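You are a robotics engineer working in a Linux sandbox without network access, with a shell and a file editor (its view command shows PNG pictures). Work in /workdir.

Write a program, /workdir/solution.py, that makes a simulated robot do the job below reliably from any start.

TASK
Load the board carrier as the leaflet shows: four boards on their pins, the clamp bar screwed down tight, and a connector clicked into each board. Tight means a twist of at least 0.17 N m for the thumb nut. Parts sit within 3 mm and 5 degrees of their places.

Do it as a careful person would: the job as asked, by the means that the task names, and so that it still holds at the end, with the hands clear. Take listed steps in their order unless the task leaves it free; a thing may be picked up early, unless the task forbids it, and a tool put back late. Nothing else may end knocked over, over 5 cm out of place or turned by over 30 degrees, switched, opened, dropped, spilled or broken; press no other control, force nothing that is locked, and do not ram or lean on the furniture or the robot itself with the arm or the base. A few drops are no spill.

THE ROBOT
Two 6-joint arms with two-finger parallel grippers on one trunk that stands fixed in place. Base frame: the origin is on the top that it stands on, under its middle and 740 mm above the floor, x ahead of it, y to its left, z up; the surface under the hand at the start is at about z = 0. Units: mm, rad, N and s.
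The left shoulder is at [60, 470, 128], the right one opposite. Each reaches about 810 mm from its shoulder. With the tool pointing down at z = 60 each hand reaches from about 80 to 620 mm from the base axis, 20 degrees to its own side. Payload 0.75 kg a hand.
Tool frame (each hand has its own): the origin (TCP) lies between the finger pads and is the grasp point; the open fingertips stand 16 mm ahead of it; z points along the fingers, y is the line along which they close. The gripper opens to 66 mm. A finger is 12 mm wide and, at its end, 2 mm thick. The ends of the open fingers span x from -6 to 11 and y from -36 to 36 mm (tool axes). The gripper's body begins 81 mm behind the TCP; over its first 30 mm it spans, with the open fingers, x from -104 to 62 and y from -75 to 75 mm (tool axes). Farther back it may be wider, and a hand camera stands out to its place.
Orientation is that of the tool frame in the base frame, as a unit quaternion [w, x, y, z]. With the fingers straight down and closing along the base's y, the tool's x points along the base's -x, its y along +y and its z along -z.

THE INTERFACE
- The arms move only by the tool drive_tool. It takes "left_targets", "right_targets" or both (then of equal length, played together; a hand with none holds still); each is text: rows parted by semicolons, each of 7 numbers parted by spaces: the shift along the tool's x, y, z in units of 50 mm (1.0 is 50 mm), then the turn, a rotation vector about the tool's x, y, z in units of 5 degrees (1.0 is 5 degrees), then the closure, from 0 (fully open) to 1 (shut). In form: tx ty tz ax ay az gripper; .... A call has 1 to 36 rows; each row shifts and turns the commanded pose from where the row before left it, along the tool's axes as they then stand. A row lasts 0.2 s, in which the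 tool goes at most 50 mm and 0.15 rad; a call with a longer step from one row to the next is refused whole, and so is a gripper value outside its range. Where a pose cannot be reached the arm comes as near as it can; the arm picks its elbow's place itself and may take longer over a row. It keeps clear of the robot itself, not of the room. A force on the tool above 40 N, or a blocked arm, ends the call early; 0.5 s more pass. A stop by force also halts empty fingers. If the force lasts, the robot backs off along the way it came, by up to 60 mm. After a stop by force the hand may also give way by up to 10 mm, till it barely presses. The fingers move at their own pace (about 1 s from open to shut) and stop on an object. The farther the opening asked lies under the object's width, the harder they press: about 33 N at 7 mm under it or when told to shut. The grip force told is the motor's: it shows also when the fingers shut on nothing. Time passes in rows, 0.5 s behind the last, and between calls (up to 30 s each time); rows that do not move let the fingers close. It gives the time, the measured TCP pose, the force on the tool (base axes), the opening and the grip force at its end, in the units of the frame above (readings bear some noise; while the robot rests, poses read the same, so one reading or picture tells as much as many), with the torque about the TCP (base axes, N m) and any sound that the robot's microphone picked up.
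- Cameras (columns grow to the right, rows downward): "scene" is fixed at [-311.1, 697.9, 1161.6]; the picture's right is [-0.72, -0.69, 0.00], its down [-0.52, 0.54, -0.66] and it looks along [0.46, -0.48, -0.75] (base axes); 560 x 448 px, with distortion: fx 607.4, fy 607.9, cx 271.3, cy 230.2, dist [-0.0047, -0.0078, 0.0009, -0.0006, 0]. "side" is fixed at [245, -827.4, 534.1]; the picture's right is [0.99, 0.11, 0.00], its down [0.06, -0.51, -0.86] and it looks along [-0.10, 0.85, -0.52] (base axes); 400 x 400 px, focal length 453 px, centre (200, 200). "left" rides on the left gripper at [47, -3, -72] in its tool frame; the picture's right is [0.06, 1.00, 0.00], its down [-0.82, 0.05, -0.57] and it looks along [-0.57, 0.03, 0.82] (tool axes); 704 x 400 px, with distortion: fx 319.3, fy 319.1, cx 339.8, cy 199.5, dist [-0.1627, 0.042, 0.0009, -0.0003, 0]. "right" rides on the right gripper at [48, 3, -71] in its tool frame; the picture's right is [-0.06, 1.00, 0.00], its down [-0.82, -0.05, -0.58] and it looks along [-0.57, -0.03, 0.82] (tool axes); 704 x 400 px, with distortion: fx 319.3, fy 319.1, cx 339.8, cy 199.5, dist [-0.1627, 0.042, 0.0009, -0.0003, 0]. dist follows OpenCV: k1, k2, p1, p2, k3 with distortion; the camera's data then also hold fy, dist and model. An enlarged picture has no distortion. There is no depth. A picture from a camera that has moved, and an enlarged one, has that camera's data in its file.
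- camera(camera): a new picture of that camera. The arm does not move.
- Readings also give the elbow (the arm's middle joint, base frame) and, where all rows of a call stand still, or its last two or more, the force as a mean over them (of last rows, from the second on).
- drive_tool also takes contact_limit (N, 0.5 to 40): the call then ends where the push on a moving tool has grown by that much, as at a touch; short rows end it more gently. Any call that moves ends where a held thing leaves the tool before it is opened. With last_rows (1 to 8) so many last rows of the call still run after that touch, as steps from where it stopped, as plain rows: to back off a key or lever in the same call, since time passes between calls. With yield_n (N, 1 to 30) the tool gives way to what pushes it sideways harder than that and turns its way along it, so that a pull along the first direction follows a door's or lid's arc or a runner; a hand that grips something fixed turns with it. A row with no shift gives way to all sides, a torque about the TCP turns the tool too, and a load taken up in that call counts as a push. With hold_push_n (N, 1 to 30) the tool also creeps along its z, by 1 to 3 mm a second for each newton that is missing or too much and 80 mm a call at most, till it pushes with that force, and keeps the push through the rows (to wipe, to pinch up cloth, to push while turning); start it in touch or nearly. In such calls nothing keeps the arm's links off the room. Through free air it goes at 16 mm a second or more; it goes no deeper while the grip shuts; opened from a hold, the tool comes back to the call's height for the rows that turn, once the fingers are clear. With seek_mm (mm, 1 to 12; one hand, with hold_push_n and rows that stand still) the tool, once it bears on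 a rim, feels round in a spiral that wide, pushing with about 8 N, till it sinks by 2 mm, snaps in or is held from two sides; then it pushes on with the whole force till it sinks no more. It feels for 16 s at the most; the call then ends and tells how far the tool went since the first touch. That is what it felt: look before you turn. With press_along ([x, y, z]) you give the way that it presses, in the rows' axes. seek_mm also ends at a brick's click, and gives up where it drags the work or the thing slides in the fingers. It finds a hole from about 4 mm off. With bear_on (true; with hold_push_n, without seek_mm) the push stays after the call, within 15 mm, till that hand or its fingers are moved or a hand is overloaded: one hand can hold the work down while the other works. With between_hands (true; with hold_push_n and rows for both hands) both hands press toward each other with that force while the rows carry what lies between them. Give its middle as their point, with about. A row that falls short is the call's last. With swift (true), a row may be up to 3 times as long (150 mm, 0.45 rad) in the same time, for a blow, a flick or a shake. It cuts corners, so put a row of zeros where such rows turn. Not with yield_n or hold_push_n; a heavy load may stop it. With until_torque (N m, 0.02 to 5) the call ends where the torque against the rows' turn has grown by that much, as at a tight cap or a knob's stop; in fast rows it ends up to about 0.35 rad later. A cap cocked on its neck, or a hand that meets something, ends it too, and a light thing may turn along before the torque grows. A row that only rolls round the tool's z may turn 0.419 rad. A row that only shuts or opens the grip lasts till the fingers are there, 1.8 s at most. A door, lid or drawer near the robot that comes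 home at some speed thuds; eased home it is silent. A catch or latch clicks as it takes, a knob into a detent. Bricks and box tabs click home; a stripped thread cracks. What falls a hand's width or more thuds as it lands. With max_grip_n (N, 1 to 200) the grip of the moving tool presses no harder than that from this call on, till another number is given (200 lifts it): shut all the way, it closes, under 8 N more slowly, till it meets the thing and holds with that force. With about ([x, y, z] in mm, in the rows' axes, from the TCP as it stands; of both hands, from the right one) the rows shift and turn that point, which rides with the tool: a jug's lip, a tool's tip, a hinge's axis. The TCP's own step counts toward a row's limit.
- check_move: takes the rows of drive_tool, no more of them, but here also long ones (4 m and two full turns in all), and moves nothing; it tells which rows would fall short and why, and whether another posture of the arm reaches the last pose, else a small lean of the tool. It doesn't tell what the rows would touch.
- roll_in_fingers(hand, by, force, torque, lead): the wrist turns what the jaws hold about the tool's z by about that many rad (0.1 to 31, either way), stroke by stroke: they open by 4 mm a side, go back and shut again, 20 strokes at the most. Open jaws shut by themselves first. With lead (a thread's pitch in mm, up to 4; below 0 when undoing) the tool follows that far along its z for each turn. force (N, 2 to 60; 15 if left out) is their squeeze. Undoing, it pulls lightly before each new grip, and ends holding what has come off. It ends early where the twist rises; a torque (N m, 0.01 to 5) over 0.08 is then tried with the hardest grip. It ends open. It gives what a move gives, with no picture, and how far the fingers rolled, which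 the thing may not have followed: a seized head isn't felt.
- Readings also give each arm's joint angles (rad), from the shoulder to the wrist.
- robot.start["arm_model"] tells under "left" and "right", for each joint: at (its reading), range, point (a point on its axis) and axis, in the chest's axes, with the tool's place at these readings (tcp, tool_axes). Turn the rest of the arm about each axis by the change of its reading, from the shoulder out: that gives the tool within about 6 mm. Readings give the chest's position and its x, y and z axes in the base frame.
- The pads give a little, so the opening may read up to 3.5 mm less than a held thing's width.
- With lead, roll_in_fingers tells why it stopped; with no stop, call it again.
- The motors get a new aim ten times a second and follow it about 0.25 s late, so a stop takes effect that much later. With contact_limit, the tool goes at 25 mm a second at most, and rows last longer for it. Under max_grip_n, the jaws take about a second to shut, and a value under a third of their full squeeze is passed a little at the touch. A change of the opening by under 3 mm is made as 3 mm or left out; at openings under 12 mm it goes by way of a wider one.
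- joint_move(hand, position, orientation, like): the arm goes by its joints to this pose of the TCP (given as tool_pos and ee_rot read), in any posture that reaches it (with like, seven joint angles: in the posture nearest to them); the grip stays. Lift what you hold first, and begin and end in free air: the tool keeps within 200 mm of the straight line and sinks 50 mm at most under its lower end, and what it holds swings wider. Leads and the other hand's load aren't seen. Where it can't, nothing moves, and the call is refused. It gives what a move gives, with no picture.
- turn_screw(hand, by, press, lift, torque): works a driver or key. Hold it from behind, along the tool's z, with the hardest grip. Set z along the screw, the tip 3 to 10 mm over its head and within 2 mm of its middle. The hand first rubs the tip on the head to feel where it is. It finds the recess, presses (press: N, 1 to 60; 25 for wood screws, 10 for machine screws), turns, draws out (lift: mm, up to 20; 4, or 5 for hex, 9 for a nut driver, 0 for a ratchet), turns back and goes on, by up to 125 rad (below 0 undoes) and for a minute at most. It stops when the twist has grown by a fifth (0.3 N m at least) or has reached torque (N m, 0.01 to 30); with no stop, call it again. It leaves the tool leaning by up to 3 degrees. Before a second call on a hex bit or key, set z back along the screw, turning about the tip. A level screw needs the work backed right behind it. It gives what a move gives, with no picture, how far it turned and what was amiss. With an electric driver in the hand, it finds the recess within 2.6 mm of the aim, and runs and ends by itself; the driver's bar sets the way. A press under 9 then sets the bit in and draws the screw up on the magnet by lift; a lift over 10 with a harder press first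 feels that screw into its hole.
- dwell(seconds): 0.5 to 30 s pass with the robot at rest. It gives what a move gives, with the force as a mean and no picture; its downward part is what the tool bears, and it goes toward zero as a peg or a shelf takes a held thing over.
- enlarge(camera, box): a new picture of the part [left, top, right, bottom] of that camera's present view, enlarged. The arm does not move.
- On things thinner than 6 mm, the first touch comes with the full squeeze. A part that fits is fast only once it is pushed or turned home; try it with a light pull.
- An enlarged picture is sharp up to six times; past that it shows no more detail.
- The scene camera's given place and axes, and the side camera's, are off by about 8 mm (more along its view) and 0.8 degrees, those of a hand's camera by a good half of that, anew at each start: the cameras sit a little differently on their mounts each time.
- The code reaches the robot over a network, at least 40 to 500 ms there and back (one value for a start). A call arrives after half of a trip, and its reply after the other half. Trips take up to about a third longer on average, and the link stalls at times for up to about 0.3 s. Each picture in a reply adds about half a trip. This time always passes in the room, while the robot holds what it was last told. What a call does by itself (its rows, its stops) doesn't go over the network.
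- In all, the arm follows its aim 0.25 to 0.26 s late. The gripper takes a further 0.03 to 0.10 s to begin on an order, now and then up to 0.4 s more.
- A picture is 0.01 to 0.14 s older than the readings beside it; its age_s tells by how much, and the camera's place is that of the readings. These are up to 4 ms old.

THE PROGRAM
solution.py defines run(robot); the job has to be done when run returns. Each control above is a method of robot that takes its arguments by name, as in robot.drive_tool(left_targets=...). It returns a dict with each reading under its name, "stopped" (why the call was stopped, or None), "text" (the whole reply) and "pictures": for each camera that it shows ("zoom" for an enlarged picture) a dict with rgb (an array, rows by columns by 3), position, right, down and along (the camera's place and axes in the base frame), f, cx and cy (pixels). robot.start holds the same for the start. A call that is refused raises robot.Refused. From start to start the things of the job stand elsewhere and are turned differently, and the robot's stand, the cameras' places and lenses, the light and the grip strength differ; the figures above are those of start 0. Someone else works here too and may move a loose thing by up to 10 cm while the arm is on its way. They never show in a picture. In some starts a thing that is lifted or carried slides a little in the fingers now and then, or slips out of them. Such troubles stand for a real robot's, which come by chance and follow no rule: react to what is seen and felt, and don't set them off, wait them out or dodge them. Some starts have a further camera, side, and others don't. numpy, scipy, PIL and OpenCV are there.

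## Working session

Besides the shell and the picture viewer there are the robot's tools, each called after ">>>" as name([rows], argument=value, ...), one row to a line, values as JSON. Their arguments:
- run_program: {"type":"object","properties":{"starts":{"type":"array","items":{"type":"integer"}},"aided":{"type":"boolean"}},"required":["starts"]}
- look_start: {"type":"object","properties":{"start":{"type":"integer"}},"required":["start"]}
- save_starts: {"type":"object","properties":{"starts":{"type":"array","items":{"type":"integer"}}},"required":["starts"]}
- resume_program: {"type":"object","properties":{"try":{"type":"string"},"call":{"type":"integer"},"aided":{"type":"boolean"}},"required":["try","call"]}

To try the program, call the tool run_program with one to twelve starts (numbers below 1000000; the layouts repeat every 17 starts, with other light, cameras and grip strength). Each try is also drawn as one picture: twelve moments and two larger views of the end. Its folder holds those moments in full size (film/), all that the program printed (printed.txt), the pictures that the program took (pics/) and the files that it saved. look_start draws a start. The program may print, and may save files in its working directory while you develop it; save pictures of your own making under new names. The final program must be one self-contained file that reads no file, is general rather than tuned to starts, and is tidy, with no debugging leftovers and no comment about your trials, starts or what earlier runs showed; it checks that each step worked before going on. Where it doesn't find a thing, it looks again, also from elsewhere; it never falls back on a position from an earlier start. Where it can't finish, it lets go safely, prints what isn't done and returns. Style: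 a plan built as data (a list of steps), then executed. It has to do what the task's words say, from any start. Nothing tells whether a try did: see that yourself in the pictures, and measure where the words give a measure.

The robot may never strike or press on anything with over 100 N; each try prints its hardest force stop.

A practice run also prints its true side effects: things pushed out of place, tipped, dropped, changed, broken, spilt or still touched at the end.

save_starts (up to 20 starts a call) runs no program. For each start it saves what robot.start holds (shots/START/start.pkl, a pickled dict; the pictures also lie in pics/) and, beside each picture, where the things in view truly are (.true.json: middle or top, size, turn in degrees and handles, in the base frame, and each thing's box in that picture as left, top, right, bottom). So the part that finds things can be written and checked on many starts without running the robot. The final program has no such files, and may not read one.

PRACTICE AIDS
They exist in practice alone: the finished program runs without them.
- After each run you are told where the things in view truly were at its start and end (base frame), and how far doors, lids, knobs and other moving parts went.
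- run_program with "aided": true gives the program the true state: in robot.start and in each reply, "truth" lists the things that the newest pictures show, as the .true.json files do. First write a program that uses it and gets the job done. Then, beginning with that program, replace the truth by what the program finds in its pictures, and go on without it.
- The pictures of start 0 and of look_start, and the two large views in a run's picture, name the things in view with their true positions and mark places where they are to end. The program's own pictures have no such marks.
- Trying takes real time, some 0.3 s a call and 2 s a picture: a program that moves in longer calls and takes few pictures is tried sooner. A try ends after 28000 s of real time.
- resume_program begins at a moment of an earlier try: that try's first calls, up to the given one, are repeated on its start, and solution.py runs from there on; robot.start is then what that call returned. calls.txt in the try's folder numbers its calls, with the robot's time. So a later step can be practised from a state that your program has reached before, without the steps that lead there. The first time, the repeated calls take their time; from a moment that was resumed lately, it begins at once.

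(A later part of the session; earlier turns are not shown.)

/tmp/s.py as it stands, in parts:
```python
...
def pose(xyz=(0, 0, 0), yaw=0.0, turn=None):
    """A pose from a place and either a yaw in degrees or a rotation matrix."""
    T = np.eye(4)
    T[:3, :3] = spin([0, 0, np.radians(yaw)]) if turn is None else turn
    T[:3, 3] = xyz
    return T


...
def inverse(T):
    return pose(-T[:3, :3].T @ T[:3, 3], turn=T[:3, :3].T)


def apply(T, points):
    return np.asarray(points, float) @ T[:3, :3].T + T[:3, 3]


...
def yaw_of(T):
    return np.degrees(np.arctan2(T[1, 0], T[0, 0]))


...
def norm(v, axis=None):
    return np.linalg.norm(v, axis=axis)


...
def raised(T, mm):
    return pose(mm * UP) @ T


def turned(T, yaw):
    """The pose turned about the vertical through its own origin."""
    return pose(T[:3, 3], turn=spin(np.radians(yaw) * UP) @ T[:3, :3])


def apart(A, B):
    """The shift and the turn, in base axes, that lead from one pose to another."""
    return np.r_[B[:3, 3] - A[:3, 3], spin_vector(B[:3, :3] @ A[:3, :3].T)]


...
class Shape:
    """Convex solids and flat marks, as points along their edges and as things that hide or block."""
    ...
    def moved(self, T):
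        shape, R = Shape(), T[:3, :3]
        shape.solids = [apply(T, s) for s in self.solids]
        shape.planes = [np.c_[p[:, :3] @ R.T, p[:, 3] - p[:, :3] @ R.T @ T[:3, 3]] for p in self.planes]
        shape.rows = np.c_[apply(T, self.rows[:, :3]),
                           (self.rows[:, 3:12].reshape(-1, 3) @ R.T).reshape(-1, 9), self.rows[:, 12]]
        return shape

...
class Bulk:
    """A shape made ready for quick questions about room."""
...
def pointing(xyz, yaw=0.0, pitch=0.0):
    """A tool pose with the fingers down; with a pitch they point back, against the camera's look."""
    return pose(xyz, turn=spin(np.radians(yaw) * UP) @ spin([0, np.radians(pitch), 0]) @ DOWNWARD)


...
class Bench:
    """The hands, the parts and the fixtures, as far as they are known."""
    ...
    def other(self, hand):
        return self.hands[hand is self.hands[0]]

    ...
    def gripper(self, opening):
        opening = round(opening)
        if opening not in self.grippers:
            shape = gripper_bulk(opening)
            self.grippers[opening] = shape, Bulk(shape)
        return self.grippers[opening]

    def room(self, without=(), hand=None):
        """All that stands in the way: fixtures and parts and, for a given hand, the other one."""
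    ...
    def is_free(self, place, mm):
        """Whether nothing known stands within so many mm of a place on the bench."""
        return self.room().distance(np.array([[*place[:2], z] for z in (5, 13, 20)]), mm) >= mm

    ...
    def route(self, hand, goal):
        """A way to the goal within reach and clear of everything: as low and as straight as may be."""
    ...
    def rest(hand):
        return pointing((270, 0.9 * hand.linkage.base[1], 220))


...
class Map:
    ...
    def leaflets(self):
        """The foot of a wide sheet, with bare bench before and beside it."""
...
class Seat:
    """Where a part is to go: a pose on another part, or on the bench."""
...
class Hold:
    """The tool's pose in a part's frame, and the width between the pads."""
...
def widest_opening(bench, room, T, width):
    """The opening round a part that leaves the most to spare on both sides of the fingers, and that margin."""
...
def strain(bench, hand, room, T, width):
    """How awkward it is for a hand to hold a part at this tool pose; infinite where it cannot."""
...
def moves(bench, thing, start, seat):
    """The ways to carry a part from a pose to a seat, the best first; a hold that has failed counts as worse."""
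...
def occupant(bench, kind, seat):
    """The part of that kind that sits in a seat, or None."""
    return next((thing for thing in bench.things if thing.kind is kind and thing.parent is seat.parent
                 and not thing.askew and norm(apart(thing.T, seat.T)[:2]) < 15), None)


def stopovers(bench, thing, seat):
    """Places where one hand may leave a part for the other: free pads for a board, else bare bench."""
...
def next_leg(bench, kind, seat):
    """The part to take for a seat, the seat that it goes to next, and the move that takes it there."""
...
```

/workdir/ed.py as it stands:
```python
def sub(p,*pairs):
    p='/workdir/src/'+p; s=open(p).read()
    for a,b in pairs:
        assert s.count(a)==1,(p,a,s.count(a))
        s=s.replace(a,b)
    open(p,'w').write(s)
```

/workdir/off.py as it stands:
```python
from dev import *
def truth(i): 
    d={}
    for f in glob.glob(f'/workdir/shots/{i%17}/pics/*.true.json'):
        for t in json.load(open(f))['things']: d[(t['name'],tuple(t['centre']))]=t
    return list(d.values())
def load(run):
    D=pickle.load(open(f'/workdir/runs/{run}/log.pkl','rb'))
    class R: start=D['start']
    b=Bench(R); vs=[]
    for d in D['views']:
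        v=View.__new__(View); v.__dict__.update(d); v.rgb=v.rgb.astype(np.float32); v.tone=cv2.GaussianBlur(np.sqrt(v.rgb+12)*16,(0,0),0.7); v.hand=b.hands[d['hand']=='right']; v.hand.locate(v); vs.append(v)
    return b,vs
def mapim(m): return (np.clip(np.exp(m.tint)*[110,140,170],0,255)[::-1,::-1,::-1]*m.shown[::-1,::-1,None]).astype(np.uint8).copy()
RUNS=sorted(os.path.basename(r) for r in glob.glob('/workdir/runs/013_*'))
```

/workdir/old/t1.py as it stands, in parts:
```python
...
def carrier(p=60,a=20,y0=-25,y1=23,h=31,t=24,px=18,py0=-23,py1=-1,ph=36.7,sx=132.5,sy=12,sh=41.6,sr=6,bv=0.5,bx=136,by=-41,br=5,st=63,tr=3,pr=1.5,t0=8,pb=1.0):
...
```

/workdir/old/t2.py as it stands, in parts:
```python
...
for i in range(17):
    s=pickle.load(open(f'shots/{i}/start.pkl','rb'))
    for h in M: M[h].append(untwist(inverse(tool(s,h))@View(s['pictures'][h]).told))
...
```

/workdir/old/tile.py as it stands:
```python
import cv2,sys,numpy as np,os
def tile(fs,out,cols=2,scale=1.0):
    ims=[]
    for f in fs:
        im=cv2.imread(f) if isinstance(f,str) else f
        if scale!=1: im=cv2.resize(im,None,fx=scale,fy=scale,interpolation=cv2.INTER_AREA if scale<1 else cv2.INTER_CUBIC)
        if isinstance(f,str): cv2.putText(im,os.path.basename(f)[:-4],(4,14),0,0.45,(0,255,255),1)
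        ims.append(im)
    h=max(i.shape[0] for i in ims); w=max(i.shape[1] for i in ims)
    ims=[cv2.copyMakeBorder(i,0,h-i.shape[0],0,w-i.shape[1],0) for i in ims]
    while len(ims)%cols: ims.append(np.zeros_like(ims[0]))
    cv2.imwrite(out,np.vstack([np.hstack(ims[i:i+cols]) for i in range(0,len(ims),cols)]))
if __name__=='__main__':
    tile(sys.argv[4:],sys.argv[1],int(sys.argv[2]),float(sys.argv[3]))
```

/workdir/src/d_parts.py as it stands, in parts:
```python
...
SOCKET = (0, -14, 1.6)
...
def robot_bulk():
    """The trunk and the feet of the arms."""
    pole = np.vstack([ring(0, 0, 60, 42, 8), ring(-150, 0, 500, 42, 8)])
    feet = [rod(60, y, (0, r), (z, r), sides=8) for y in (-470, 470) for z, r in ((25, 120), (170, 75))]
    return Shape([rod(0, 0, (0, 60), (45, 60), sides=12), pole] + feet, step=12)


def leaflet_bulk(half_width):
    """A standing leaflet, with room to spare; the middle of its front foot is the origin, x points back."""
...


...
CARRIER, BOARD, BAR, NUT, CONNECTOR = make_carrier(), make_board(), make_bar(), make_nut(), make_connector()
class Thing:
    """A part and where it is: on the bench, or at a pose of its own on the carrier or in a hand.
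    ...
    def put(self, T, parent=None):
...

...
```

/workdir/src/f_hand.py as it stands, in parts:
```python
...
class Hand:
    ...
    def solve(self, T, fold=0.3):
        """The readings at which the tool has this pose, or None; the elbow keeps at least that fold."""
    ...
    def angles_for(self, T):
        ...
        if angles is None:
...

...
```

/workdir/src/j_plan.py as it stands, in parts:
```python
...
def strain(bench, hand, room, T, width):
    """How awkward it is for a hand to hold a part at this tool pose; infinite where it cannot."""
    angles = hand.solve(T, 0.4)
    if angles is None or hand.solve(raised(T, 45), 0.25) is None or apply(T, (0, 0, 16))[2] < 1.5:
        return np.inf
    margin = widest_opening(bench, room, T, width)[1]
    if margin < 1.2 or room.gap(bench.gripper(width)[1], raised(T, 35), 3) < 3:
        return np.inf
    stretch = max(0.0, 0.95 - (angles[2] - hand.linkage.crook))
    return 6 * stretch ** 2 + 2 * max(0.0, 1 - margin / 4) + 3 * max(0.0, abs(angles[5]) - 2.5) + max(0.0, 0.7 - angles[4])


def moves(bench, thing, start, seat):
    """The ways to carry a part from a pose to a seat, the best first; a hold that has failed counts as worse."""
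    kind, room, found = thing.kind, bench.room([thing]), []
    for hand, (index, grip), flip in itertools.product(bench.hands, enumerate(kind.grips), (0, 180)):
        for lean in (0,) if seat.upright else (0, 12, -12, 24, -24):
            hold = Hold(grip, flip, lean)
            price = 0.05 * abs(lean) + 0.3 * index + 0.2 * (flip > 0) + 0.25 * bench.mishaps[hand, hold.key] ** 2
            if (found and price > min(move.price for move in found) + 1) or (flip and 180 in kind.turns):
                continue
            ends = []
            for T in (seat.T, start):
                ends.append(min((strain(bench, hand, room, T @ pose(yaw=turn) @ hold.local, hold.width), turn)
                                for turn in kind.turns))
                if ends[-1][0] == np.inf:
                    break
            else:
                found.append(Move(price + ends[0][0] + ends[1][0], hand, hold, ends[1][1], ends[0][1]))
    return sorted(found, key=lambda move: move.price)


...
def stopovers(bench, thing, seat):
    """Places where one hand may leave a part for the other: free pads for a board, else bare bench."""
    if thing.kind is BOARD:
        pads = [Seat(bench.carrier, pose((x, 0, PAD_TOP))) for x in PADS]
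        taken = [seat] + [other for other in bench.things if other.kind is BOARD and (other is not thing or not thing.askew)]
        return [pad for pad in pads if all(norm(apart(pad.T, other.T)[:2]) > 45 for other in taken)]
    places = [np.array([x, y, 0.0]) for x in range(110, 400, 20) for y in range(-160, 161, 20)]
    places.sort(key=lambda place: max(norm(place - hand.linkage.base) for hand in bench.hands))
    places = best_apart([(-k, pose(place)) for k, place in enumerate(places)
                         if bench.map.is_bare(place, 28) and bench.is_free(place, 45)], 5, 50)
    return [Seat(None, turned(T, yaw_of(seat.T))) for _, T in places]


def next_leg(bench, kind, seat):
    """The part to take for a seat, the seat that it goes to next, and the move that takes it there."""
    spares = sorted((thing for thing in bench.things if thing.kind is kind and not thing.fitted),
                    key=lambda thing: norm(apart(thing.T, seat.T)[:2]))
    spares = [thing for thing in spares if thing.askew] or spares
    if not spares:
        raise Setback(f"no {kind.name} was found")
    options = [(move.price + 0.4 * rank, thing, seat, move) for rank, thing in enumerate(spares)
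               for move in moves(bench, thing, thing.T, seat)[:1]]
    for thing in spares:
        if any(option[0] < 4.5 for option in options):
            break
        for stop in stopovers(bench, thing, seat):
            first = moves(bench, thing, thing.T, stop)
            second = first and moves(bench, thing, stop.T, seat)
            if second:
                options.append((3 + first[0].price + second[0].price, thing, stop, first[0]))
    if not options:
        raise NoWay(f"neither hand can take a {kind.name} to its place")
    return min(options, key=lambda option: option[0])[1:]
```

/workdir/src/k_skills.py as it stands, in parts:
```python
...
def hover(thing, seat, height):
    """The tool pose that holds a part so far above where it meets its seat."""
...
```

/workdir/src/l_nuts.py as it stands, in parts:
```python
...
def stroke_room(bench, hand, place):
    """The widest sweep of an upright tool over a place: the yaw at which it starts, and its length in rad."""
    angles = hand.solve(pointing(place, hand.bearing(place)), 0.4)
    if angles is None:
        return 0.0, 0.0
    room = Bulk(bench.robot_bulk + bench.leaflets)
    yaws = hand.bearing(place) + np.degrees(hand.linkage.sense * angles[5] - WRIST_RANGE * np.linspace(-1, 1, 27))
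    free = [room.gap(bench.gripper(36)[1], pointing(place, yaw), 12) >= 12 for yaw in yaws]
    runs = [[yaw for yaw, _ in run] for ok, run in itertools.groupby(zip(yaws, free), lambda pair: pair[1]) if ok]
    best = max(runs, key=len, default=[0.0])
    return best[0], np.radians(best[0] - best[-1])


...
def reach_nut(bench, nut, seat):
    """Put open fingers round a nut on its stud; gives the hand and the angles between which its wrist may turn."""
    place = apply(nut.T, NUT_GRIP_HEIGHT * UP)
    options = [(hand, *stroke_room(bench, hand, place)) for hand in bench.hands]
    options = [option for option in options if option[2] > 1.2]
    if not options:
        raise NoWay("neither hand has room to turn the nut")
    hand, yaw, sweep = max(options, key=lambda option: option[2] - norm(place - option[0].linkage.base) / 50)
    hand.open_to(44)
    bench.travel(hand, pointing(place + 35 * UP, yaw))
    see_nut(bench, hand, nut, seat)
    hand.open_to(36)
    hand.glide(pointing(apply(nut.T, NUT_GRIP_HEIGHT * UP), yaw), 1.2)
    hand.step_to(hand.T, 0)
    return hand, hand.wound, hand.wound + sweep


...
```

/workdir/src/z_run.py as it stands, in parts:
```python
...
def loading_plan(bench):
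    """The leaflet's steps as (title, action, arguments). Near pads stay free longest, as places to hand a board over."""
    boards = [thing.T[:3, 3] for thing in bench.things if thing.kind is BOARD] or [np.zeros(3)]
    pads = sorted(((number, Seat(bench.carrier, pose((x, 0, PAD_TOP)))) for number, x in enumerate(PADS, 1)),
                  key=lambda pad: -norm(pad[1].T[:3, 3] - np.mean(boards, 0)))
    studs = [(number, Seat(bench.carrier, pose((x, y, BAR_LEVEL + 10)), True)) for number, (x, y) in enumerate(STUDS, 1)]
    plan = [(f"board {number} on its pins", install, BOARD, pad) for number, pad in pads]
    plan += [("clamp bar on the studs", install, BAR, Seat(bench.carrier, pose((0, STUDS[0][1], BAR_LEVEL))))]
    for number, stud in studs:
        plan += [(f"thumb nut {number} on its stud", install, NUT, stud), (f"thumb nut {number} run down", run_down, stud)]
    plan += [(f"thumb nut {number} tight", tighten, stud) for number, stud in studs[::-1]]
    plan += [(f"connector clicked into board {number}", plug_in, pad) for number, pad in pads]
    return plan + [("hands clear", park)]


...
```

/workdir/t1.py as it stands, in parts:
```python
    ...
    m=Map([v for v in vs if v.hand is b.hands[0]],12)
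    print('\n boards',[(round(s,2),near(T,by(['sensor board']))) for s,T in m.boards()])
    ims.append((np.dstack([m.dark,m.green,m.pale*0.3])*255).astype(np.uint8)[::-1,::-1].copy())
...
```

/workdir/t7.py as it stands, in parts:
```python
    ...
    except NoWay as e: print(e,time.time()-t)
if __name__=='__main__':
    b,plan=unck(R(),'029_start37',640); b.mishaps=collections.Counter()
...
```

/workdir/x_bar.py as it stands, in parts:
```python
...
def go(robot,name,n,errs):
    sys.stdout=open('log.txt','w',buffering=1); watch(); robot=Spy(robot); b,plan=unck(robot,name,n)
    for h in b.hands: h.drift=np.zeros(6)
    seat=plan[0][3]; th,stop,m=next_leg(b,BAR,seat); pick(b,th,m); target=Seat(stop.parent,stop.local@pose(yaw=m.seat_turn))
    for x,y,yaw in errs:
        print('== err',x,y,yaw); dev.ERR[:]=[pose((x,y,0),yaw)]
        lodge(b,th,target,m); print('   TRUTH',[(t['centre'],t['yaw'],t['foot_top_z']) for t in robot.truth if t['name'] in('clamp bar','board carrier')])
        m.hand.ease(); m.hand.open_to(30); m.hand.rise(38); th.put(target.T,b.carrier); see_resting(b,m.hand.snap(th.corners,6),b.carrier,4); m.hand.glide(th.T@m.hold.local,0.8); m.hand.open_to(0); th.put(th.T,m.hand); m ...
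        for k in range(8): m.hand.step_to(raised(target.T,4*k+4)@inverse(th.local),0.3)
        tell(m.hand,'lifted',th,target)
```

```bash
cd /workdir && cut -c1-700 runs/036_start42/log.txt
```

```text
(166, -331) r 175.0 [ 0.92 -0.48  2.57  0.    1.05 -0.  ] True
  gaps [-17, -17, 7, 19, 24, 24, 10, 3, 17, 23, 29, 29, 17, 7, 7, 19, 25, 24, 2, -17, -17]
   every row is in reach
(150, -350) r 150.0 [ 0.93 -0.58  2.64  0.    1.09  0.  ] True
  gaps [-17, -17, -15, -5, 1, 0, -13, -17, -2, 3, 6, 6, -4, -16, -15, -5, 1, 0, -17, -17, -17]
   right hand would fall short: row 3, 4, 5, 6, 7, 8, 9, 10, 11, 18, 19, 20, 21, 22, 23, 24 (row 3: the arm would meet the robot's body; short by 0.0 mm and 0.646 rad; another posture of the arm reaches the last pose)
(135, -370) r 125.0 [ 0.93 -0.7   2.7   0.    1.14  0.  ] True
  gaps [-17, -17, -17, -17, -17, -17, -17, -17, -17, -21, -17, -18, -17, -17, -17, -17, -17, -17, -17, -17, -17]
   right hand would fall short: row 3, 4, 5, 6, 7, 8, 9, 10, 11, 12, 13, 14, 16, 17, 18, 19, 20, 21, 22, 23, 24 (row 3: the arm would meet the robot's body; short by 0.0 mm and 1.257 rad; no clear posture reaches the last pose from here)
(185, -310) r 203.0 [ 0.91 -0.37  2.49  0.    1.02  0.  ] True
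  gaps [7, 7, 31, 40, 40, 40, 33, 22, 37, 40, 40, 40, 36, 27, 32, 40, 40, 40, 27, 8, 3]
   every row is in reach
(54, -153) r 317.0 [ 1.59  0.    2.11  0.    1.02 -0.  ] True
  gaps [40, 40, 37, 30, 37, 40, 40, 40, 28, 8, 9, 18, 22, 17, 6, 11, 37, 40, 40, 40, 28]
   every row is in reach
(100, -100) r 372.0 [ 1.46  0.17  1.9   0.    1.08 -0.  ] True
  gaps [30, 37, 39, 33, 31, 21, 28, 37, 40, 35, 20, 3, 2, 9, 16, 13, 0, 6, 28, 37, 40]
   every row is in reach
(130, -40) r 436.0 [ 1.41  0.35  1.62  0.    1.17 -0.  ] True
  gaps [20, 21, 34, 38, 37, 31, 29, 23, 29, 40, 39, 31, 20, -1, 4, 18, 18, 8, -1, 9, 29]
   every row is in reach
(150, 20) r 498.0 [1.39 0.56 1.28 0.   1.3  0.  ] True
  gaps [40, 36, 26, 40, 40, 40, 40, 40, 36, 33, 40, 40, 40, 36, 16, 11, 23, 30, 28, 18, 16]
   every row is in reach
[[-3.05  3.05]
 [-1.82  1.22]
 [ 0.03  3.11]
 [-3.05  3.05]
 [-1.83  2.2 ]
 [-3.05  3.05]] [  60.  -470.   128.2]
```

```bash
cd /workdir && python3 - <<'E'
from ed import sub
sub('l_nuts.py',
('''    room = Bulk(bench.robot_bulk + bench.leaflets)
''','''    margins = (Bulk(bench.robot_bulk), 3), (Bulk(bench.leaflets), 12)
'''),
('''    free = [room.gap(bench.gripper(36)[1], pointing(place, yaw), 12) >= 12 for yaw in yaws]
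''','''    free = [all(room.gap(bench.gripper(36)[1], pointing(place, yaw), mm) >= mm for room, mm in margins) for yaw in yaws]
'''),
('if option[2] > 1.2]','if option[2] > 0.7]'))
sub('d_parts.py',('(170, 75))]','(170, 70))]'))
E
cat > t5.py <<'E'
from off import *
KN={'board carrier':CARRIER,'sensor board':BOARD,'clamp bar':BAR,'thumb nut':NUT,'sensor connector':CONNECTOR}
LEAF={0:(559,0,0),8:(618,-116,0)}
def mk(i):
    class R: start=pickle.load(open(f'shots/{i}/start.pkl','rb'))
    b=Bench(R); tr=truth(i); feet=[]; occ=[]
    for t in tr:
        T=pose((*t['centre'][:2],0),t['yaw'])
        if t['name'] in KN:
            k=KN[t['name']]; th=Thing(k,raised(T,k.level)); b.things.append(th)
            if k is CARRIER: b.carrier=th
        if 'leaflet' in t['name']: feet.append(turned(T,90)@pose((-96,0,0)))
        occ.append((T,np.array(t['size'][:2])/2))
    if i in LEAF: feet.append(pose(LEAF[i])@pose((-96,0,0)))
    b.leaflets=sum((leaflet_bulk(222).moved(T) for T in feet),Shape())
    class M:
        def is_bare(s,p,mm): return all(np.any(np.abs(apply(inverse(T),p)[:2])>h+mm) for T,h in occ)
    b.map=M()
    for h in b.hands: h.angles=h.solve(b.rest(h))
    return b
def go(b,h,T):
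    o=b.other(h); side=np.sign(h.linkage.base[1])
    if -side*o.T[1,3]<200+max(0,120-side*T[1,3]): o.angles=o.solve(b.rest(o))
    try: b.route(h,T); ok=''
    except NoWay: ok='!ROUTE'
    h.angles=h.angles_for(T); return ok
def sim(b,verbose=True):
    out=[]
    for title,action,*args in loading_plan(b):
        if action is plug_in:
            bd=occupant(b,BOARD,args[0])
            if not bd: out.append('nob'); continue
            action,args=install,(CONNECTOR,Seat(bd,pose(SOCKET)))
        if action is install:
            k,seat=args; s=k.name[:3]
            for _ in range(3):
                try: th,st,m=next_leg(b,k,seat)
                except NoWay: s+=':!NOWAY'; break
                except Setback: s+=':none'; break
                h=m.hand; s+=f':{h.name[0]}{m.hold.width}/{m.hold.lean}/{m.price:.1f}'; h.opening=max(40,min(66,m.hold.width+16))
                g=th.T@pose(yaw=m.pick_turn)@m.hold.local; s+=go(b,h,raised(g,45)); h.angles=h.angles_for(g); th.put(th.T@pose(yaw=m.pick_turn),h); h.angles=h.angles_for(raised(g,35)); h.opening=m.hold.width
                tg=Seat(st.parent,st.local@pose(yaw=m.seat_turn))
                try: s+=go(b,h,hover(th,tg,21+k.sag))
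                except Setback: s+='!HOVER'
                g=tg.T@inverse(th.local); th.put(tg.T,st.parent); h.angles=h.angles_for(raised(g,38))
                if st is seat: th.fitted=True; break
            out.append(s)
        elif action is run_down:
            place=apply(args[0].T,20.5*UP); o=[(h,*stroke_room(b,h,place)) for h in b.hands]; o=[x for x in o if x[2]>0.7]
            if not o: out.append('!NOROOM'); continue
            h,yaw,sw=max(o,key=lambda x:x[2]-norm(place-x[0].linkage.base)/50); h.opening=44
            out.append(f'[{h.name[0]}{sw:.1f}]'+go(b,h,pointing(place+35*UP,yaw)))
    return ' '.join(out)
if __name__=='__main__':
  for i in map(int,sys.argv[1:]):
    b=mk(i); t=time.time(); print(i,sim(b),round(time.time()-t),flush=True)
E
(python3 t5.py 0 1 2 3 4 5 6 7 8 > /tmp/a 2>&1 & python3 t5.py 9 10 11 12 13 14 15 16 > /tmp/b 2>&1; wait); cat /tmp/a /tmp/b
```

```text
0 boa:r54/24/3.5 boa:l44/0/1.6 boa:l44/0/0.3 boa:l54/0/0.6 bar:r16/0/0.0 nut:r24/0/0.0:l24/0/0.0 [l5.2] nut:r24/0/0.0 [r5.2] con:r24/0/1.1 con:r24/0/0.3 con:r24/0/0.5 con:r24/-12/1.1 5
1 boa:l54/-12/3.0 boa:l44/0/0.6 boa:l44/0/0.3 boa:l54/0/0.6 bar:r16/0/0.4 nut:l24/0/0.0 [l5.2] nut:r24/0/0.0 [r5.2] con:r24/0/1.0 con:r24/0/0.5 con:r24/0/0.5 con:r24/24/3.8 4
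2 boa:l54/24/3.4 boa:l44/0/0.9 boa:l44/0/0.3 boa:l54/0/0.6 bar:r16/12/0.7 nut:r24/12/0.7:l24/0/0.0 [l5.2] nut:r24/0/0.0 [r5.2] con:r24/12/1.1 con:r24/0/0.3 con:r24/0/0.9 con:r24/24/3.5 5
3 boa:l54/24/2.8 boa:l44/0/1.0 boa:l44/0/0.3 boa:l54/0/0.6 bar:r16/12/0.9 nut:r24/0/0.0 [r5.2] nut:l24/0/0.0 [l5.2] con:r24/0/1.0 con:r24/0/0.3 con:r24/0/0.3 con:r12/24/2.6:l24/-12/1.1 5
4 boa:l54/0/1.6 boa:l44/0/0.3 boa:l44/0/0.3 boa:l54/0/0.6 bar:l16/0/0.3 nut:r24/12/0.6:l24/0/0.0 [l5.2] nut:r24/0/0.0 [r5.2] con:r24/0/1.0 con:r24/0/0.5 con:r24/0/0.7 con:r24/0/0.3:l24/0/1.0 8
5 boa:l54/0/0.9 boa:l44/0/0.3 boa:l44/0/0.3 boa:l54/0/0.8 bar:l16/0/0.2 nut:r24/0/0.0 [r5.2] nut:r24/0/0.0:l24/0/0.0 [l5.2] con:l24/0/1.1 con:r24/0/0.5 con:r24/0/0.5 con:r12/0/0.0:l24/0/1.0 7
6 boa:l54/-12/2.9 boa:l44/0/0.5 boa:l44/0/0.3 boa:l54/0/0.8 bar:r16/0/0.0 nut:r24/0/0.0 [r5.2] nut:r24/0/1.0 [l5.2] con:r24/0/1.0 con:r24/0/0.3 con:r24/0/0.5 con:r24/0/1.3 4
7 boa:l54/0/0.6 boa:l44/0/0.3 boa:l44/0/0.3 boa:l54/0/0.6 bar:l16/0/0.0 nut:r24/0/0.0:l24/0/0.0 [l5.2] nut:r24/0/0.0 [r5.2] con:r24/0/1.0 con:r24/0/0.4 con:r24/0/1.5 con:r24/24/2.1:l24/0/1.0 7
8 boa:r54/24/3.5 boa:l54/-12/2.7:r54/0/0.9 boa:l54/24/4.5 boa:l44/12/3.1 bar:r16/0/0.0 nut:r24/0/0.0 [r4.0] nut:r24/0/0.0 [r2.8] con:r24/0/1.0 con:r24/0/0.3 con:r24/0/0.3 con:r24/12/1.1 5
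9 boa:r54/0/0.8 boa:r54/0/0.8 boa:r44/0/0.8 boa:r44/0/1.7 bar:r16/0/0.0 nut:r24/0/0.0 [r5.2] nut:r24/24/1.9:r24/0/0.0 [r5.2] con:r24/12/1.2 con:r24/12/1.1 con:r24/0/0.5 con:r24/0/1.8 5
10 boa:l54/24/3.7 boa:l44/0/1.0 boa:l44/0/0.3 boa:l54/0/0.6 bar:r16/0/0.3 nut:l24/0/1.2 [l5.2] nut:r24/0/0.0 [r5.2] con:r24/0/1.0 con:r24/0/0.3 con:r24/0/0.3 con:r24/0/3.6 4
11 boa:l54/-12/2.8 boa:l44/0/0.5 boa:l44/0/0.3 boa:l54/0/0.6 bar:r16/0/0.1 nut:r24/12/0.6:l24/0/0.0 [l5.2] nut:r24/0/0.0 [r5.2] con:r24/0/1.0 con:r24/0/0.3 con:r24/0/0.5 con:r24/12/1.1:l24/0/1.0 7
12 boa:l54/-12/2.7 boa:l44/0/0.5 boa:l44/0/0.3 boa:l54/0/0.6 bar:r16/-12/0.7 nut:r24/0/0.0:l24/0/0.0 [l5.2] nut:r24/12/0.6:r24/0/0.0 [r5.2] con:r24/0/1.0 con:r24/0/0.3 con:r24/0/0.3 con:l24/12/0.9:l24/0/1.0 9
13 boa:l54/24/2.9 boa:l44/0/1.4 boa:l44/0/0.3 boa:l54/0/0.6 bar:r16/-24/2.4 nut:r24/0/0.0 [r5.2] nut:r24/0/0.0:l24/0/0.0 [l5.2] con:r24/12/1.1 con:r24/0/0.3 con:r24/-12/1.2 con:r24/12/1.1:l24/0/1.0 7
14 boa:l54/24/4.4 boa:l44/0/1.7 boa:l44/0/0.3 boa:l54/0/0.6 bar:r16/0/0.3 nut:l24/0/0.1 [l5.2] nut:r24/0/0.0 [r5.2] con:r24/0/1.0 con:r24/0/0.3 con:r24/0/0.3 con:!NOWAY 4
15 boa:l54/12/2.6 boa:l44/0/0.4 boa:l44/0/0.3 boa:l54/0/0.7 bar:l16/0/0.0 nut:r24/0/0.0 [r5.2] nut:r24/0/0.0 [l2.8] con:r24/12/1.1 con:r24/0/0.5 con:r24/0/0.5 con:r24/0/1.1 4
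16 boa:r54/24/4.8 boa:l54/0/0.9:r54/0/1.1 boa:l54/-12/2.9 boa:l54/0/0.9 bar:r16/0/0.0 nut:r24/0/0.0 [r5.2] nut:r24/0/0.0 [r5.2] con:r24/12/1.1 con:r24/0/0.3 con:r24/0/0.3 con:r24/12/1.1 8
```

```bash
cd /workdir && python3 - <<'E'
from t5 import *
b=mk(14); print(sim(b))
for t in b.things: print(t.kind.name,t.T[:3,3],round(yaw_of(t.T)),t.fitted)
print([s[[0,1]] for s in b.leaflets.solids])
th=[t for t in b.things if t.kind is CONNECTOR and not t.fitted][0]
bd=[t for t in b.things if t.kind is BOARD and not occupant(b,CONNECTOR,Seat(t,pose(SOCKET)))][0]; seat=Seat(bd,pose(SOCKET)); room=b.room([th])
for h in b.hands:
  for g in CONNECTOR.grips:
    for flip in (0,180):
      print(h.name,g[2],flip,'seat',[round(strain(b,h,room,seat.T@Hold(g,flip,l).local,g[2]),1) for l in (0,12,-12,24,-24)],'pick',[round(strain(b,h,room,th.T@Hold(g,flip,l).local,g[2]),1) for l in (0,12,-12,24,-24)])
for st in stopovers(b,th,seat): print(st.T[:3,3],[(m.hand.name,round(m.price,1)) for m in moves(b,th,th.T,st)][:2],[(m.hand.name,round(m.price,1)) for m in moves(b,th,st.T,seat)][:2])
E
```

```text
boa:l54/24/4.4 boa:l44/0/1.7 boa:l44/0/0.3 boa:l54/0/0.6 bar:r16/0/0.3 nut:l24/0/0.1 [l5.2] nut:r24/0/0.0 [r5.2] con:r24/0/1.0 con:r24/0/0.3 con:r24/0/0.3 con:!NOWAY
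carrier [256. -47.   0.] -90 False
board [256.  -17.   32.1] -90 True
board [ 256.  -137.    32.1] -90 True
board [256.   43.   32.1] -90 True
board [256.  -77.   32.1] -90 True
bar [268.  -47.   42.5] 90 True
connector [ 242.  -137.    33.7] -90 True
connector [ 479. -267.    0.] -175 False
connector [242.  -77.   33.7] -90 True
connector [242.  -17.   33.7] -90 True
nut [268.   85.   52.5] -90 True
nut [ 268.  -179.    52.5] -60 True
[array([[ 426., -240.,    0.],
       [ 426.,  204.,    0.]])]
left 12 0 seat [inf, inf, inf, inf, inf] pick [inf, inf, inf, inf, inf]
left 12 180 seat [inf, inf, inf, inf, inf] pick [inf, inf, inf, inf, inf]
left 24 0 seat [np.float64(0.7), inf, np.float64(0.2), inf, np.float64(0.9)] pick [inf, inf, inf, inf, inf]
left 24 180 seat [np.float64(0.7), 0.0, inf, np.float64(0.4), inf] pick [inf, inf, inf, inf, inf]
right 12 0 seat [inf, inf, inf, inf, inf] pick [inf, inf, inf, inf, inf]
right 12 180 seat [inf, inf, inf, inf, inf] pick [inf, inf, inf, inf, inf]
right 24 0 seat [np.float64(0.8), inf, np.float64(0.2), inf, np.float64(0.9)] pick [inf, inf, inf, inf, inf]
right 24 180 seat [np.float64(0.8), np.float64(0.0), inf, np.float64(0.4), inf] pick [inf, inf, inf, inf, inf]
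[110.   0.   0.] [] [('left', np.float64(1.0)), ('right', np.float64(1.1))]
[150.  40.   0.] [] [('left', np.float64(1.0)), ('left', np.float64(1.1))]
[130. -60.   0.] [] [('left', np.float64(1.0)), ('left', np.float64(1.1))]
[110.  80.   0.] [] [('left', np.float64(1.0)), ('right', np.float64(1.3))]
[ 110. -120.    0.] [] [('right', np.float64(1.1)), ('right', np.float64(1.1))]
```

```bash
cd /workdir && python3 - <<'E'
from ed import sub
sub('j_plan.py',
('''        for lean in (0,) if seat.upright else (0, 12, -12, 24, -24):
''','''        for lean in (0,) if seat.upright else (0, 12, -12, 24, -24) + (36, -36) * (kind.level == 0):
'''),
('''    if angles is None or hand.solve(raised(T, 45), 0.25) is None or apply(T, (0, 0, 16))[2] < 1.5:
''','''    lowest = apply(T, bench.gripper(width)[0].corners)[:, 2].min()
    if angles is None or hand.solve(raised(T, 45), 0.25) is None or lowest < 1:
'''))
E
python3 t5.py 14 4 8; cat > t9.py <<'E'
from t5 import *
rng=np.random.default_rng(int(sys.argv[1]))
for k in range(int(sys.argv[2])):
    i=rng.integers(17); b=mk(i)
    for t in b.things:
        if t.kind in (NUT,CONNECTOR):
            T0=t.T
            for _ in range(30):
                T=pose(T0[:3,3]+np.r_[rng.uniform(-60,60,2),0],rng.uniform(-180,180)); t.put(pose((9999,0,0)))
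                if b.is_free(T[:3,3],35) and b.map.is_bare(T[:3,3],20) and 150<min(norm((T[:3,3]-h.linkage.base)[:2]) for h in b.hands)<620: break
            else: T=pose(T0[:3,3],rng.uniform(-180,180))
            t.put(T)
    b.carrier.put(pose(b.carrier.T[:3,3]+np.r_[rng.uniform(-10,10,2),0],yaw_of(b.carrier.T)+rng.uniform(-8,8)+180*rng.integers(2)))
    s=sim(b)
    if '!' in s: print(i,s,[(t.kind.name,t.T[:2,3].round(),round(yaw_of(t.T))) for t in b.things if not t.fitted],[x[[0,1],:2].round().tolist() for x in b.leaflets.solids],flush=True)
print('n',k+1)
E
(python3 t9.py 1 25 > /tmp/a 2>&1 & python3 t9.py 2 25 > /tmp/b 2>&1; wait); cat /tmp/a /tmp/b
```

```text
14 boa:l54/24/4.4 boa:l44/0/1.7 boa:l44/0/0.3 boa:l54/0/0.6 bar:r16/0/0.3 nut:l24/0/0.1 [l5.2] nut:r24/0/0.0 [r5.2] con:r24/0/1.0 con:r24/0/0.3 con:r24/0/0.3 con:!NOWAY 4
4 boa:l54/0/1.6 boa:l44/0/0.3 boa:l44/0/0.3 boa:l54/0/0.6 bar:l16/0/0.3 nut:r24/12/0.6:l24/0/0.0 [l5.2] nut:r24/0/0.0 [r5.2] con:r24/0/1.0 con:r24/0/0.5 con:r24/0/0.7 con:r24/0/0.3:l24/0/1.0 7
8 boa:r54/24/3.5 boa:l54/-12/2.7:r54/0/0.9 boa:l54/24/4.5 boa:l44/12/3.1 bar:r16/0/0.0 nut:r24/0/0.0 [r4.0] nut:r24/0/0.0 [r2.8] con:r24/0/1.0 con:r24/0/0.3 con:r24/0/0.3 con:r24/12/1.1 5
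4 boa:l54/0/1.2 boa:l44/0/0.3 boa:l44/0/0.3 boa:l54/0/0.6 bar:l16/0/0.3 nut:r24/12/0.7:l24/0/0.0 [l5.2] nut:r24/0/0.0 [r5.2] con:r24/0/1.0 con:r24/0/0.3 con:r24/0/0.8 con:!NOWAY [('carrier', array([255.,  23.]), -102), ('connector', array([ 482., -219.]), -51)] [[[472.0, -176.0], [441.0, 267.0]]]
n 25
7 boa:l54/0/0.6 boa:l44/0/0.3 boa:l44/0/0.4 boa:l54/0/0.6 bar:l16/0/0.0 nut:r24/0/0.0 [r5.2] nut:r24/0/0.0:l24/0/0.0 [l5.2] con:r24/12/1.1 con:r24/0/0.4 con:r24/0/1.1 con:!NOWAY [('carrier', array([223.,  44.]), 60), ('connector', array([ 613., -191.]), 57)] [[[470.0, -129.0], [454.0, 314.0]]]
4 boa:l26/0/1.9 boa:l44/0/0.3 boa:l44/0/0.3 boa:l54/0/0.8 bar:l16/0/0.3 nut:r24/0/0.0 [r5.2] nut:r24/12/0.6:l24/0/0.0 [l5.2] con:r24/0/1.0 con:r24/0/0.3 con:r24/0/0.7 con:!NOWAY [('carrier', array([255.,  16.]), 88), ('connector', array([ 482., -262.]), -156)] [[[472.0, -176.0], [441.0, 267.0]]]
n 25
```

```bash
cd /workdir && python3 - <<'E'
from t5 import *
b=mk(14); sim(b)
th=[t for t in b.things if t.kind is CONNECTOR and not t.fitted][0]
room=b.room([th]); h=b.hands[1]
print([t for t in truth(14) if 'leaflet' in t['name']])
for g in CONNECTOR.grips:
  for flip in (0,180):
    for l in (0,12,-12,24,-24,36,-36,48,-48):
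      T=th.T@Hold(g,flip,l).local
      print(g[2],flip,l,h.solve(T,0.4),h.solve(raised(T,45),0.25) is not None,'low',apply(T,b.gripper(g[2])[0].corners)[:,2].min().round(1),'margin',np.round(widest_opening(b,room,T,g[2]),1),'up',round(room.gap(b.gripper(g[2])[1],raised(T,35),30),1),'at',round(room.gap(b.gripper(g[2]+6)[1],T,30),1))
E
python3 tile.py v/a.png 2 1.5 shots/14/pics/000_scene.png shots/14/pics/000_side.png 2>/dev/null || ls shots/14/pics
```

```text
[{'name': 'carrier leaflet', 'centre': [530.0, -18.0, 133.0], 'size': [420.0, 193.0, 265.0], 'yaw': -90.0, 'tilt': 0, 'foot_top_z': [0.0, 265.0], 'box': [-15, 131, 445, 422]}]
12 0 0 [ 0.45  0.51  1.54  0.    1.09 -2.78] True low 5.5 margin [ 28.  -53.1] up -53.1 at -53.1
12 0 12 [ 0.49  0.41  1.74 -0.11  0.8  -2.67] True low 4.4 margin [ 28.  -44.6] up -33.6 at -44.6
12 0 -12 [ 0.42  0.65  1.31  0.07  1.38 -2.83] True low 3.7 margin [ 28.  -54.3] up -53.4 at -54.3
12 0 24 [ 0.53  0.33  1.92 -0.35  0.53 -2.43] True low 3.4 margin [ 28.  -23.1] up -12.0 at -23.1
12 0 -24 [ 0.4   0.82  1.05  0.12  1.68 -2.85] True low 2.2 margin [ 28.  -54.8] up -53.2 at -54.8
12 0 36 [ 0.58  0.3   2.08 -0.98  0.34 -1.78] True low 2.8 margin [18.  -7.8] up -2.6 at -7.8
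12 0 -36 [ 0.38  1.03  0.71  0.18  2.   -2.83] True low 1.1 margin [ 28.  -55.1] up -53.7 at -55.1
12 0 48 [ 0.62  0.31  2.21 -1.9   0.41 -0.84] True low -5.4 margin [18.  -4.7] up 0.4 at -4.7
12 0 -48 None False low 0.3 margin [ 28.  -54.8] up -54.2 at -54.8
12 180 0 [0.45 0.51 1.54 0.   1.09 0.36] True low 5.5 margin [ 28.  -53.8] up -52.9 at -53.8
12 180 12 [0.42 0.65 1.31 0.07 1.38 0.31] True low 4.4 margin [ 28.  -54.5] up -52.8 at -54.5
12 180 -12 [ 0.49  0.41  1.74 -0.11  0.8   0.47] True low 3.7 margin [ 28.  -53.7] up -47.2 at -53.7
12 180 24 [0.4  0.82 1.05 0.12 1.68 0.3 ] True low 3.4 margin [ 28.  -54.9] up -53.4 at -54.9
12 180 -24 [ 0.53  0.33  1.92 -0.35  0.53  0.71] True low 2.2 margin [ 28.  -51.2] up -39.8 at -51.2
12 180 36 [0.38 1.03 0.71 0.18 2.   0.31] True low 2.8 margin [ 28.  -55.3] up -53.9 at -55.3
12 180 -36 [ 0.58  0.3   2.08 -0.98  0.34  1.36] True low 1.1 margin [ 28.  -24.3] up -13.2 at -24.3
12 180 48 None False low -5.4 margin [ 28.  -54.9] up -53.8 at -54.9
12 180 -48 [ 0.62  0.31  2.21 -1.9   0.41  2.3 ] True low 0.3 margin [18.  -3.8] up 1.7 at -3.8
24 0 0 [0.45 0.51 1.54 0.   1.09 1.93] True low 5.5 margin [ 40. -48.] up -42.7 at -48.0
24 0 12 [0.36 0.48 1.61 0.24 1.   1.72] True low 4.4 margin [ 40.  -28.5] up -24.1 at -28.5
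24 0 -12 [ 0.54  0.57  1.45 -0.2   1.22  2.1 ] True low 3.7 margin [ 40. -59.] up -57.8 at -59.0
24 0 24 [0.27 0.48 1.67 0.5  0.98 1.47] True low 3.4 margin [40.  -9.8] up -9.8 at -9.8
24 0 -24 [ 0.61  0.66  1.35 -0.37  1.37  2.21] True low 2.2 margin [ 40.  -69.3] up -63.1 at -69.3
24 0 36 [0.18 0.51 1.71 0.76 1.01 1.22] True low 2.8 margin [40.  8.] up 10.4 at 10.4
24 0 -36 [ 0.67  0.76  1.24 -0.51  1.53  2.28] True low 1.1 margin [ 40.  -71.2] up -69.3 at -71.2
24 0 48 [0.11 0.56 1.73 0.99 1.1  1.  ] True low -5.4 margin [40.  8.] up 16.4 at 16.2
24 0 -48 [ 0.73  0.87  1.12 -0.65  1.7   2.31] True low 0.3 margin [ 40. -71.] up -69.6 at -71.0
24 180 0 [ 0.45  0.51  1.54  0.    1.09 -1.21] True low 5.5 margin [ 40.  -62.9] up -51.0 at -62.9
24 180 12 [ 0.54  0.57  1.45 -0.2   1.22 -1.04] True low 4.4 margin [ 40.  -69.9] up -58.6 at -69.9
24 180 -12 [ 0.36  0.48  1.61  0.24  1.   -1.42] True low 3.7 margin [ 40. -58.] up -46.2 at -58.0
24 180 24 [ 0.61  0.66  1.35 -0.37  1.37 -0.93] True low 3.4 margin [ 40.  -70.6] up -68.2 at -70.6
24 180 -24 [ 0.27  0.48  1.67  0.5   0.98 -1.67] True low 2.2 margin [ 40.  -36.7] up -35.4 at -36.7
24 180 36 [ 0.67  0.76  1.24 -0.51  1.53 -0.86] True low 2.8 margin [ 40.  -71.1] up -70.6 at -71.1
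24 180 -36 [ 0.18  0.51  1.71  0.76  1.01 -1.92] True low 1.1 margin [40.  -9.2] up -9.2 at -9.2
24 180 48 [ 0.73  0.87  1.12 -0.65  1.7  -0.83] True low -5.4 margin [ 40.  -71.8] up -70.1 at -71.8
24 180 -48 [ 0.11  0.56  1.73  0.99  1.1  -2.14] True low 0.3 margin [40.  8.] up 18.4 at 18.2
```

View /workdir/v/a.png

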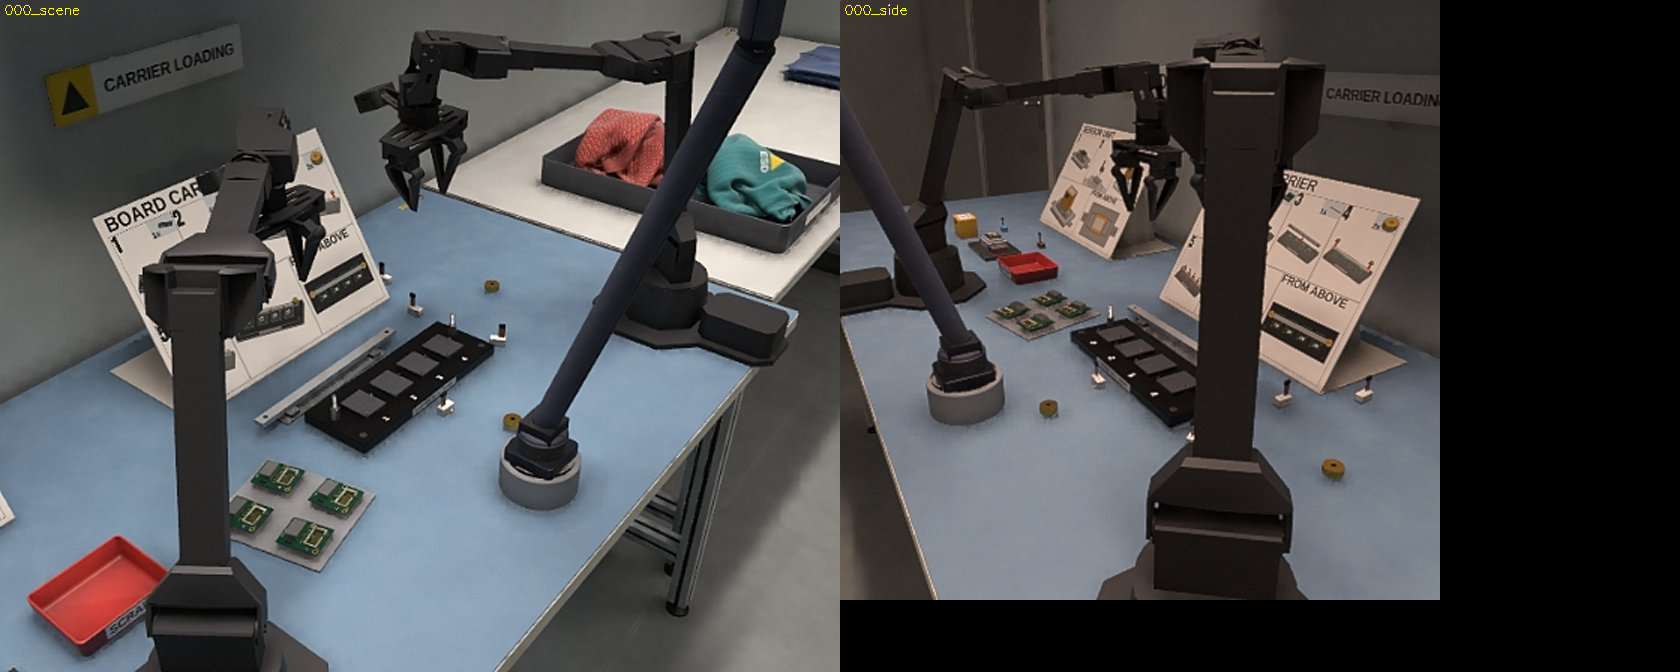

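```bash
cd /workdir && python3 - <<'E'
from ed import sub
sub('j_plan.py',
('''    return [Seat(None, turned(T, yaw_of(seat.T))) for _, T in places]
''','''    yaws = [yaw_of(seat.T)] + [yaw_of(thing.T) + turn for turn in (0, 60, -60, 120, -120)]
    return [Seat(None, turned(T, yaw)) for yaw in yaws for _, T in places]
'''),
('''        for stop in stopovers(bench, thing, seat):
            first''','''        for index, stop in enumerate(stopovers(bench, thing, seat)):
            if index % 5 == 0 and index and any(option[2] is not seat for option in options):
                break
            first'''))
E
python3 t5.py 14; (python3 t9.py 1 25 > /tmp/a 2>&1 & python3 t9.py 2 25 > /tmp/b 2>&1; wait); cat /tmp/a /tmp/b
```

```text
14 boa:l54/24/4.4 boa:l44/0/1.7 boa:l44/0/0.3 boa:l54/0/0.6 bar:r16/0/0.3 nut:l24/0/0.1 [l5.2] nut:r24/0/0.0 [r5.2] con:r24/0/1.0 con:r24/0/0.3 con:r24/0/0.3 con:r24/36/2.1:r24/-12/1.1 7
n 25
n 25
```

```bash
cd /workdir && python3 - <<'E'
from ed import sub
sub('j_plan.py',
('''    return [Seat(None, turned(T, yaw)) for yaw in yaws for _, T in places]
''','''    return [[Seat(None, turned(T, yaw)) for _, T in places] for yaw in yaws]


def detours(bench, thing, seat):
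    """The ways to a seat by a stopover, each as its price, the part, the stopover and the move that leads there."""
    for stops in stopovers(bench, thing, seat):
        found = []
        for stop in stops:
            first = moves(bench, thing, thing.T, stop)
            second = first and moves(bench, thing, stop.T, seat)
            if second:
                found.append((3 + first[0].price + second[0].price, thing, stop, first[0]))
        if found:
            return found
    return []
'''),
('''"""Places where one hand may leave a part for the other: free pads for a board, else bare bench."""''',
 '''"""Sets of places to leave a part for another hold, the handiest first: free pads for a board, else bare bench."""'''),
('return [pad for pad in pads if all(norm(apart(pad.T, other.T)[:2]) > 45 for other in taken)]','return [[pad for pad in pads if all(norm(apart(pad.T, other.T)[:2]) > 45 for other in taken)]]'),
('''        if any(option[0] < 4.5 for option in options):
            break
        for index, stop in enumerate(stopovers(bench, thing, seat)):
            if index % 5 == 0 and index and any(option[2] is not seat for option in options):
                break
            first = moves(bench, thing, thing.T, stop)
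            second = first and moves(bench, thing, stop.T, seat)
            if second:
                options.append((3 + first[0].price + second[0].price, thing, stop, first[0]))
''','''        if all(option[0] > 4.5 for option in options):
            options += detours(bench, thing, seat)
'''))
E
python3 t5.py 14; python3 tile.py v/a.png 2 1.0 runs/035_start43/o/0{19,22,18}.jpg runs/035_start40/o/018.jpg
```

```text
14 boa:l54/24/4.4 boa:l44/0/1.7 boa:l44/0/0.3 boa:l54/0/0.6 bar:r16/0/0.3 nut:l24/0/0.1 [l5.2] nut:r24/0/0.0 [r5.2] con:r24/0/1.0 con:r24/0/0.3 con:r24/0/0.3 con:r24/36/2.1:r24/-12/1.1 8
```

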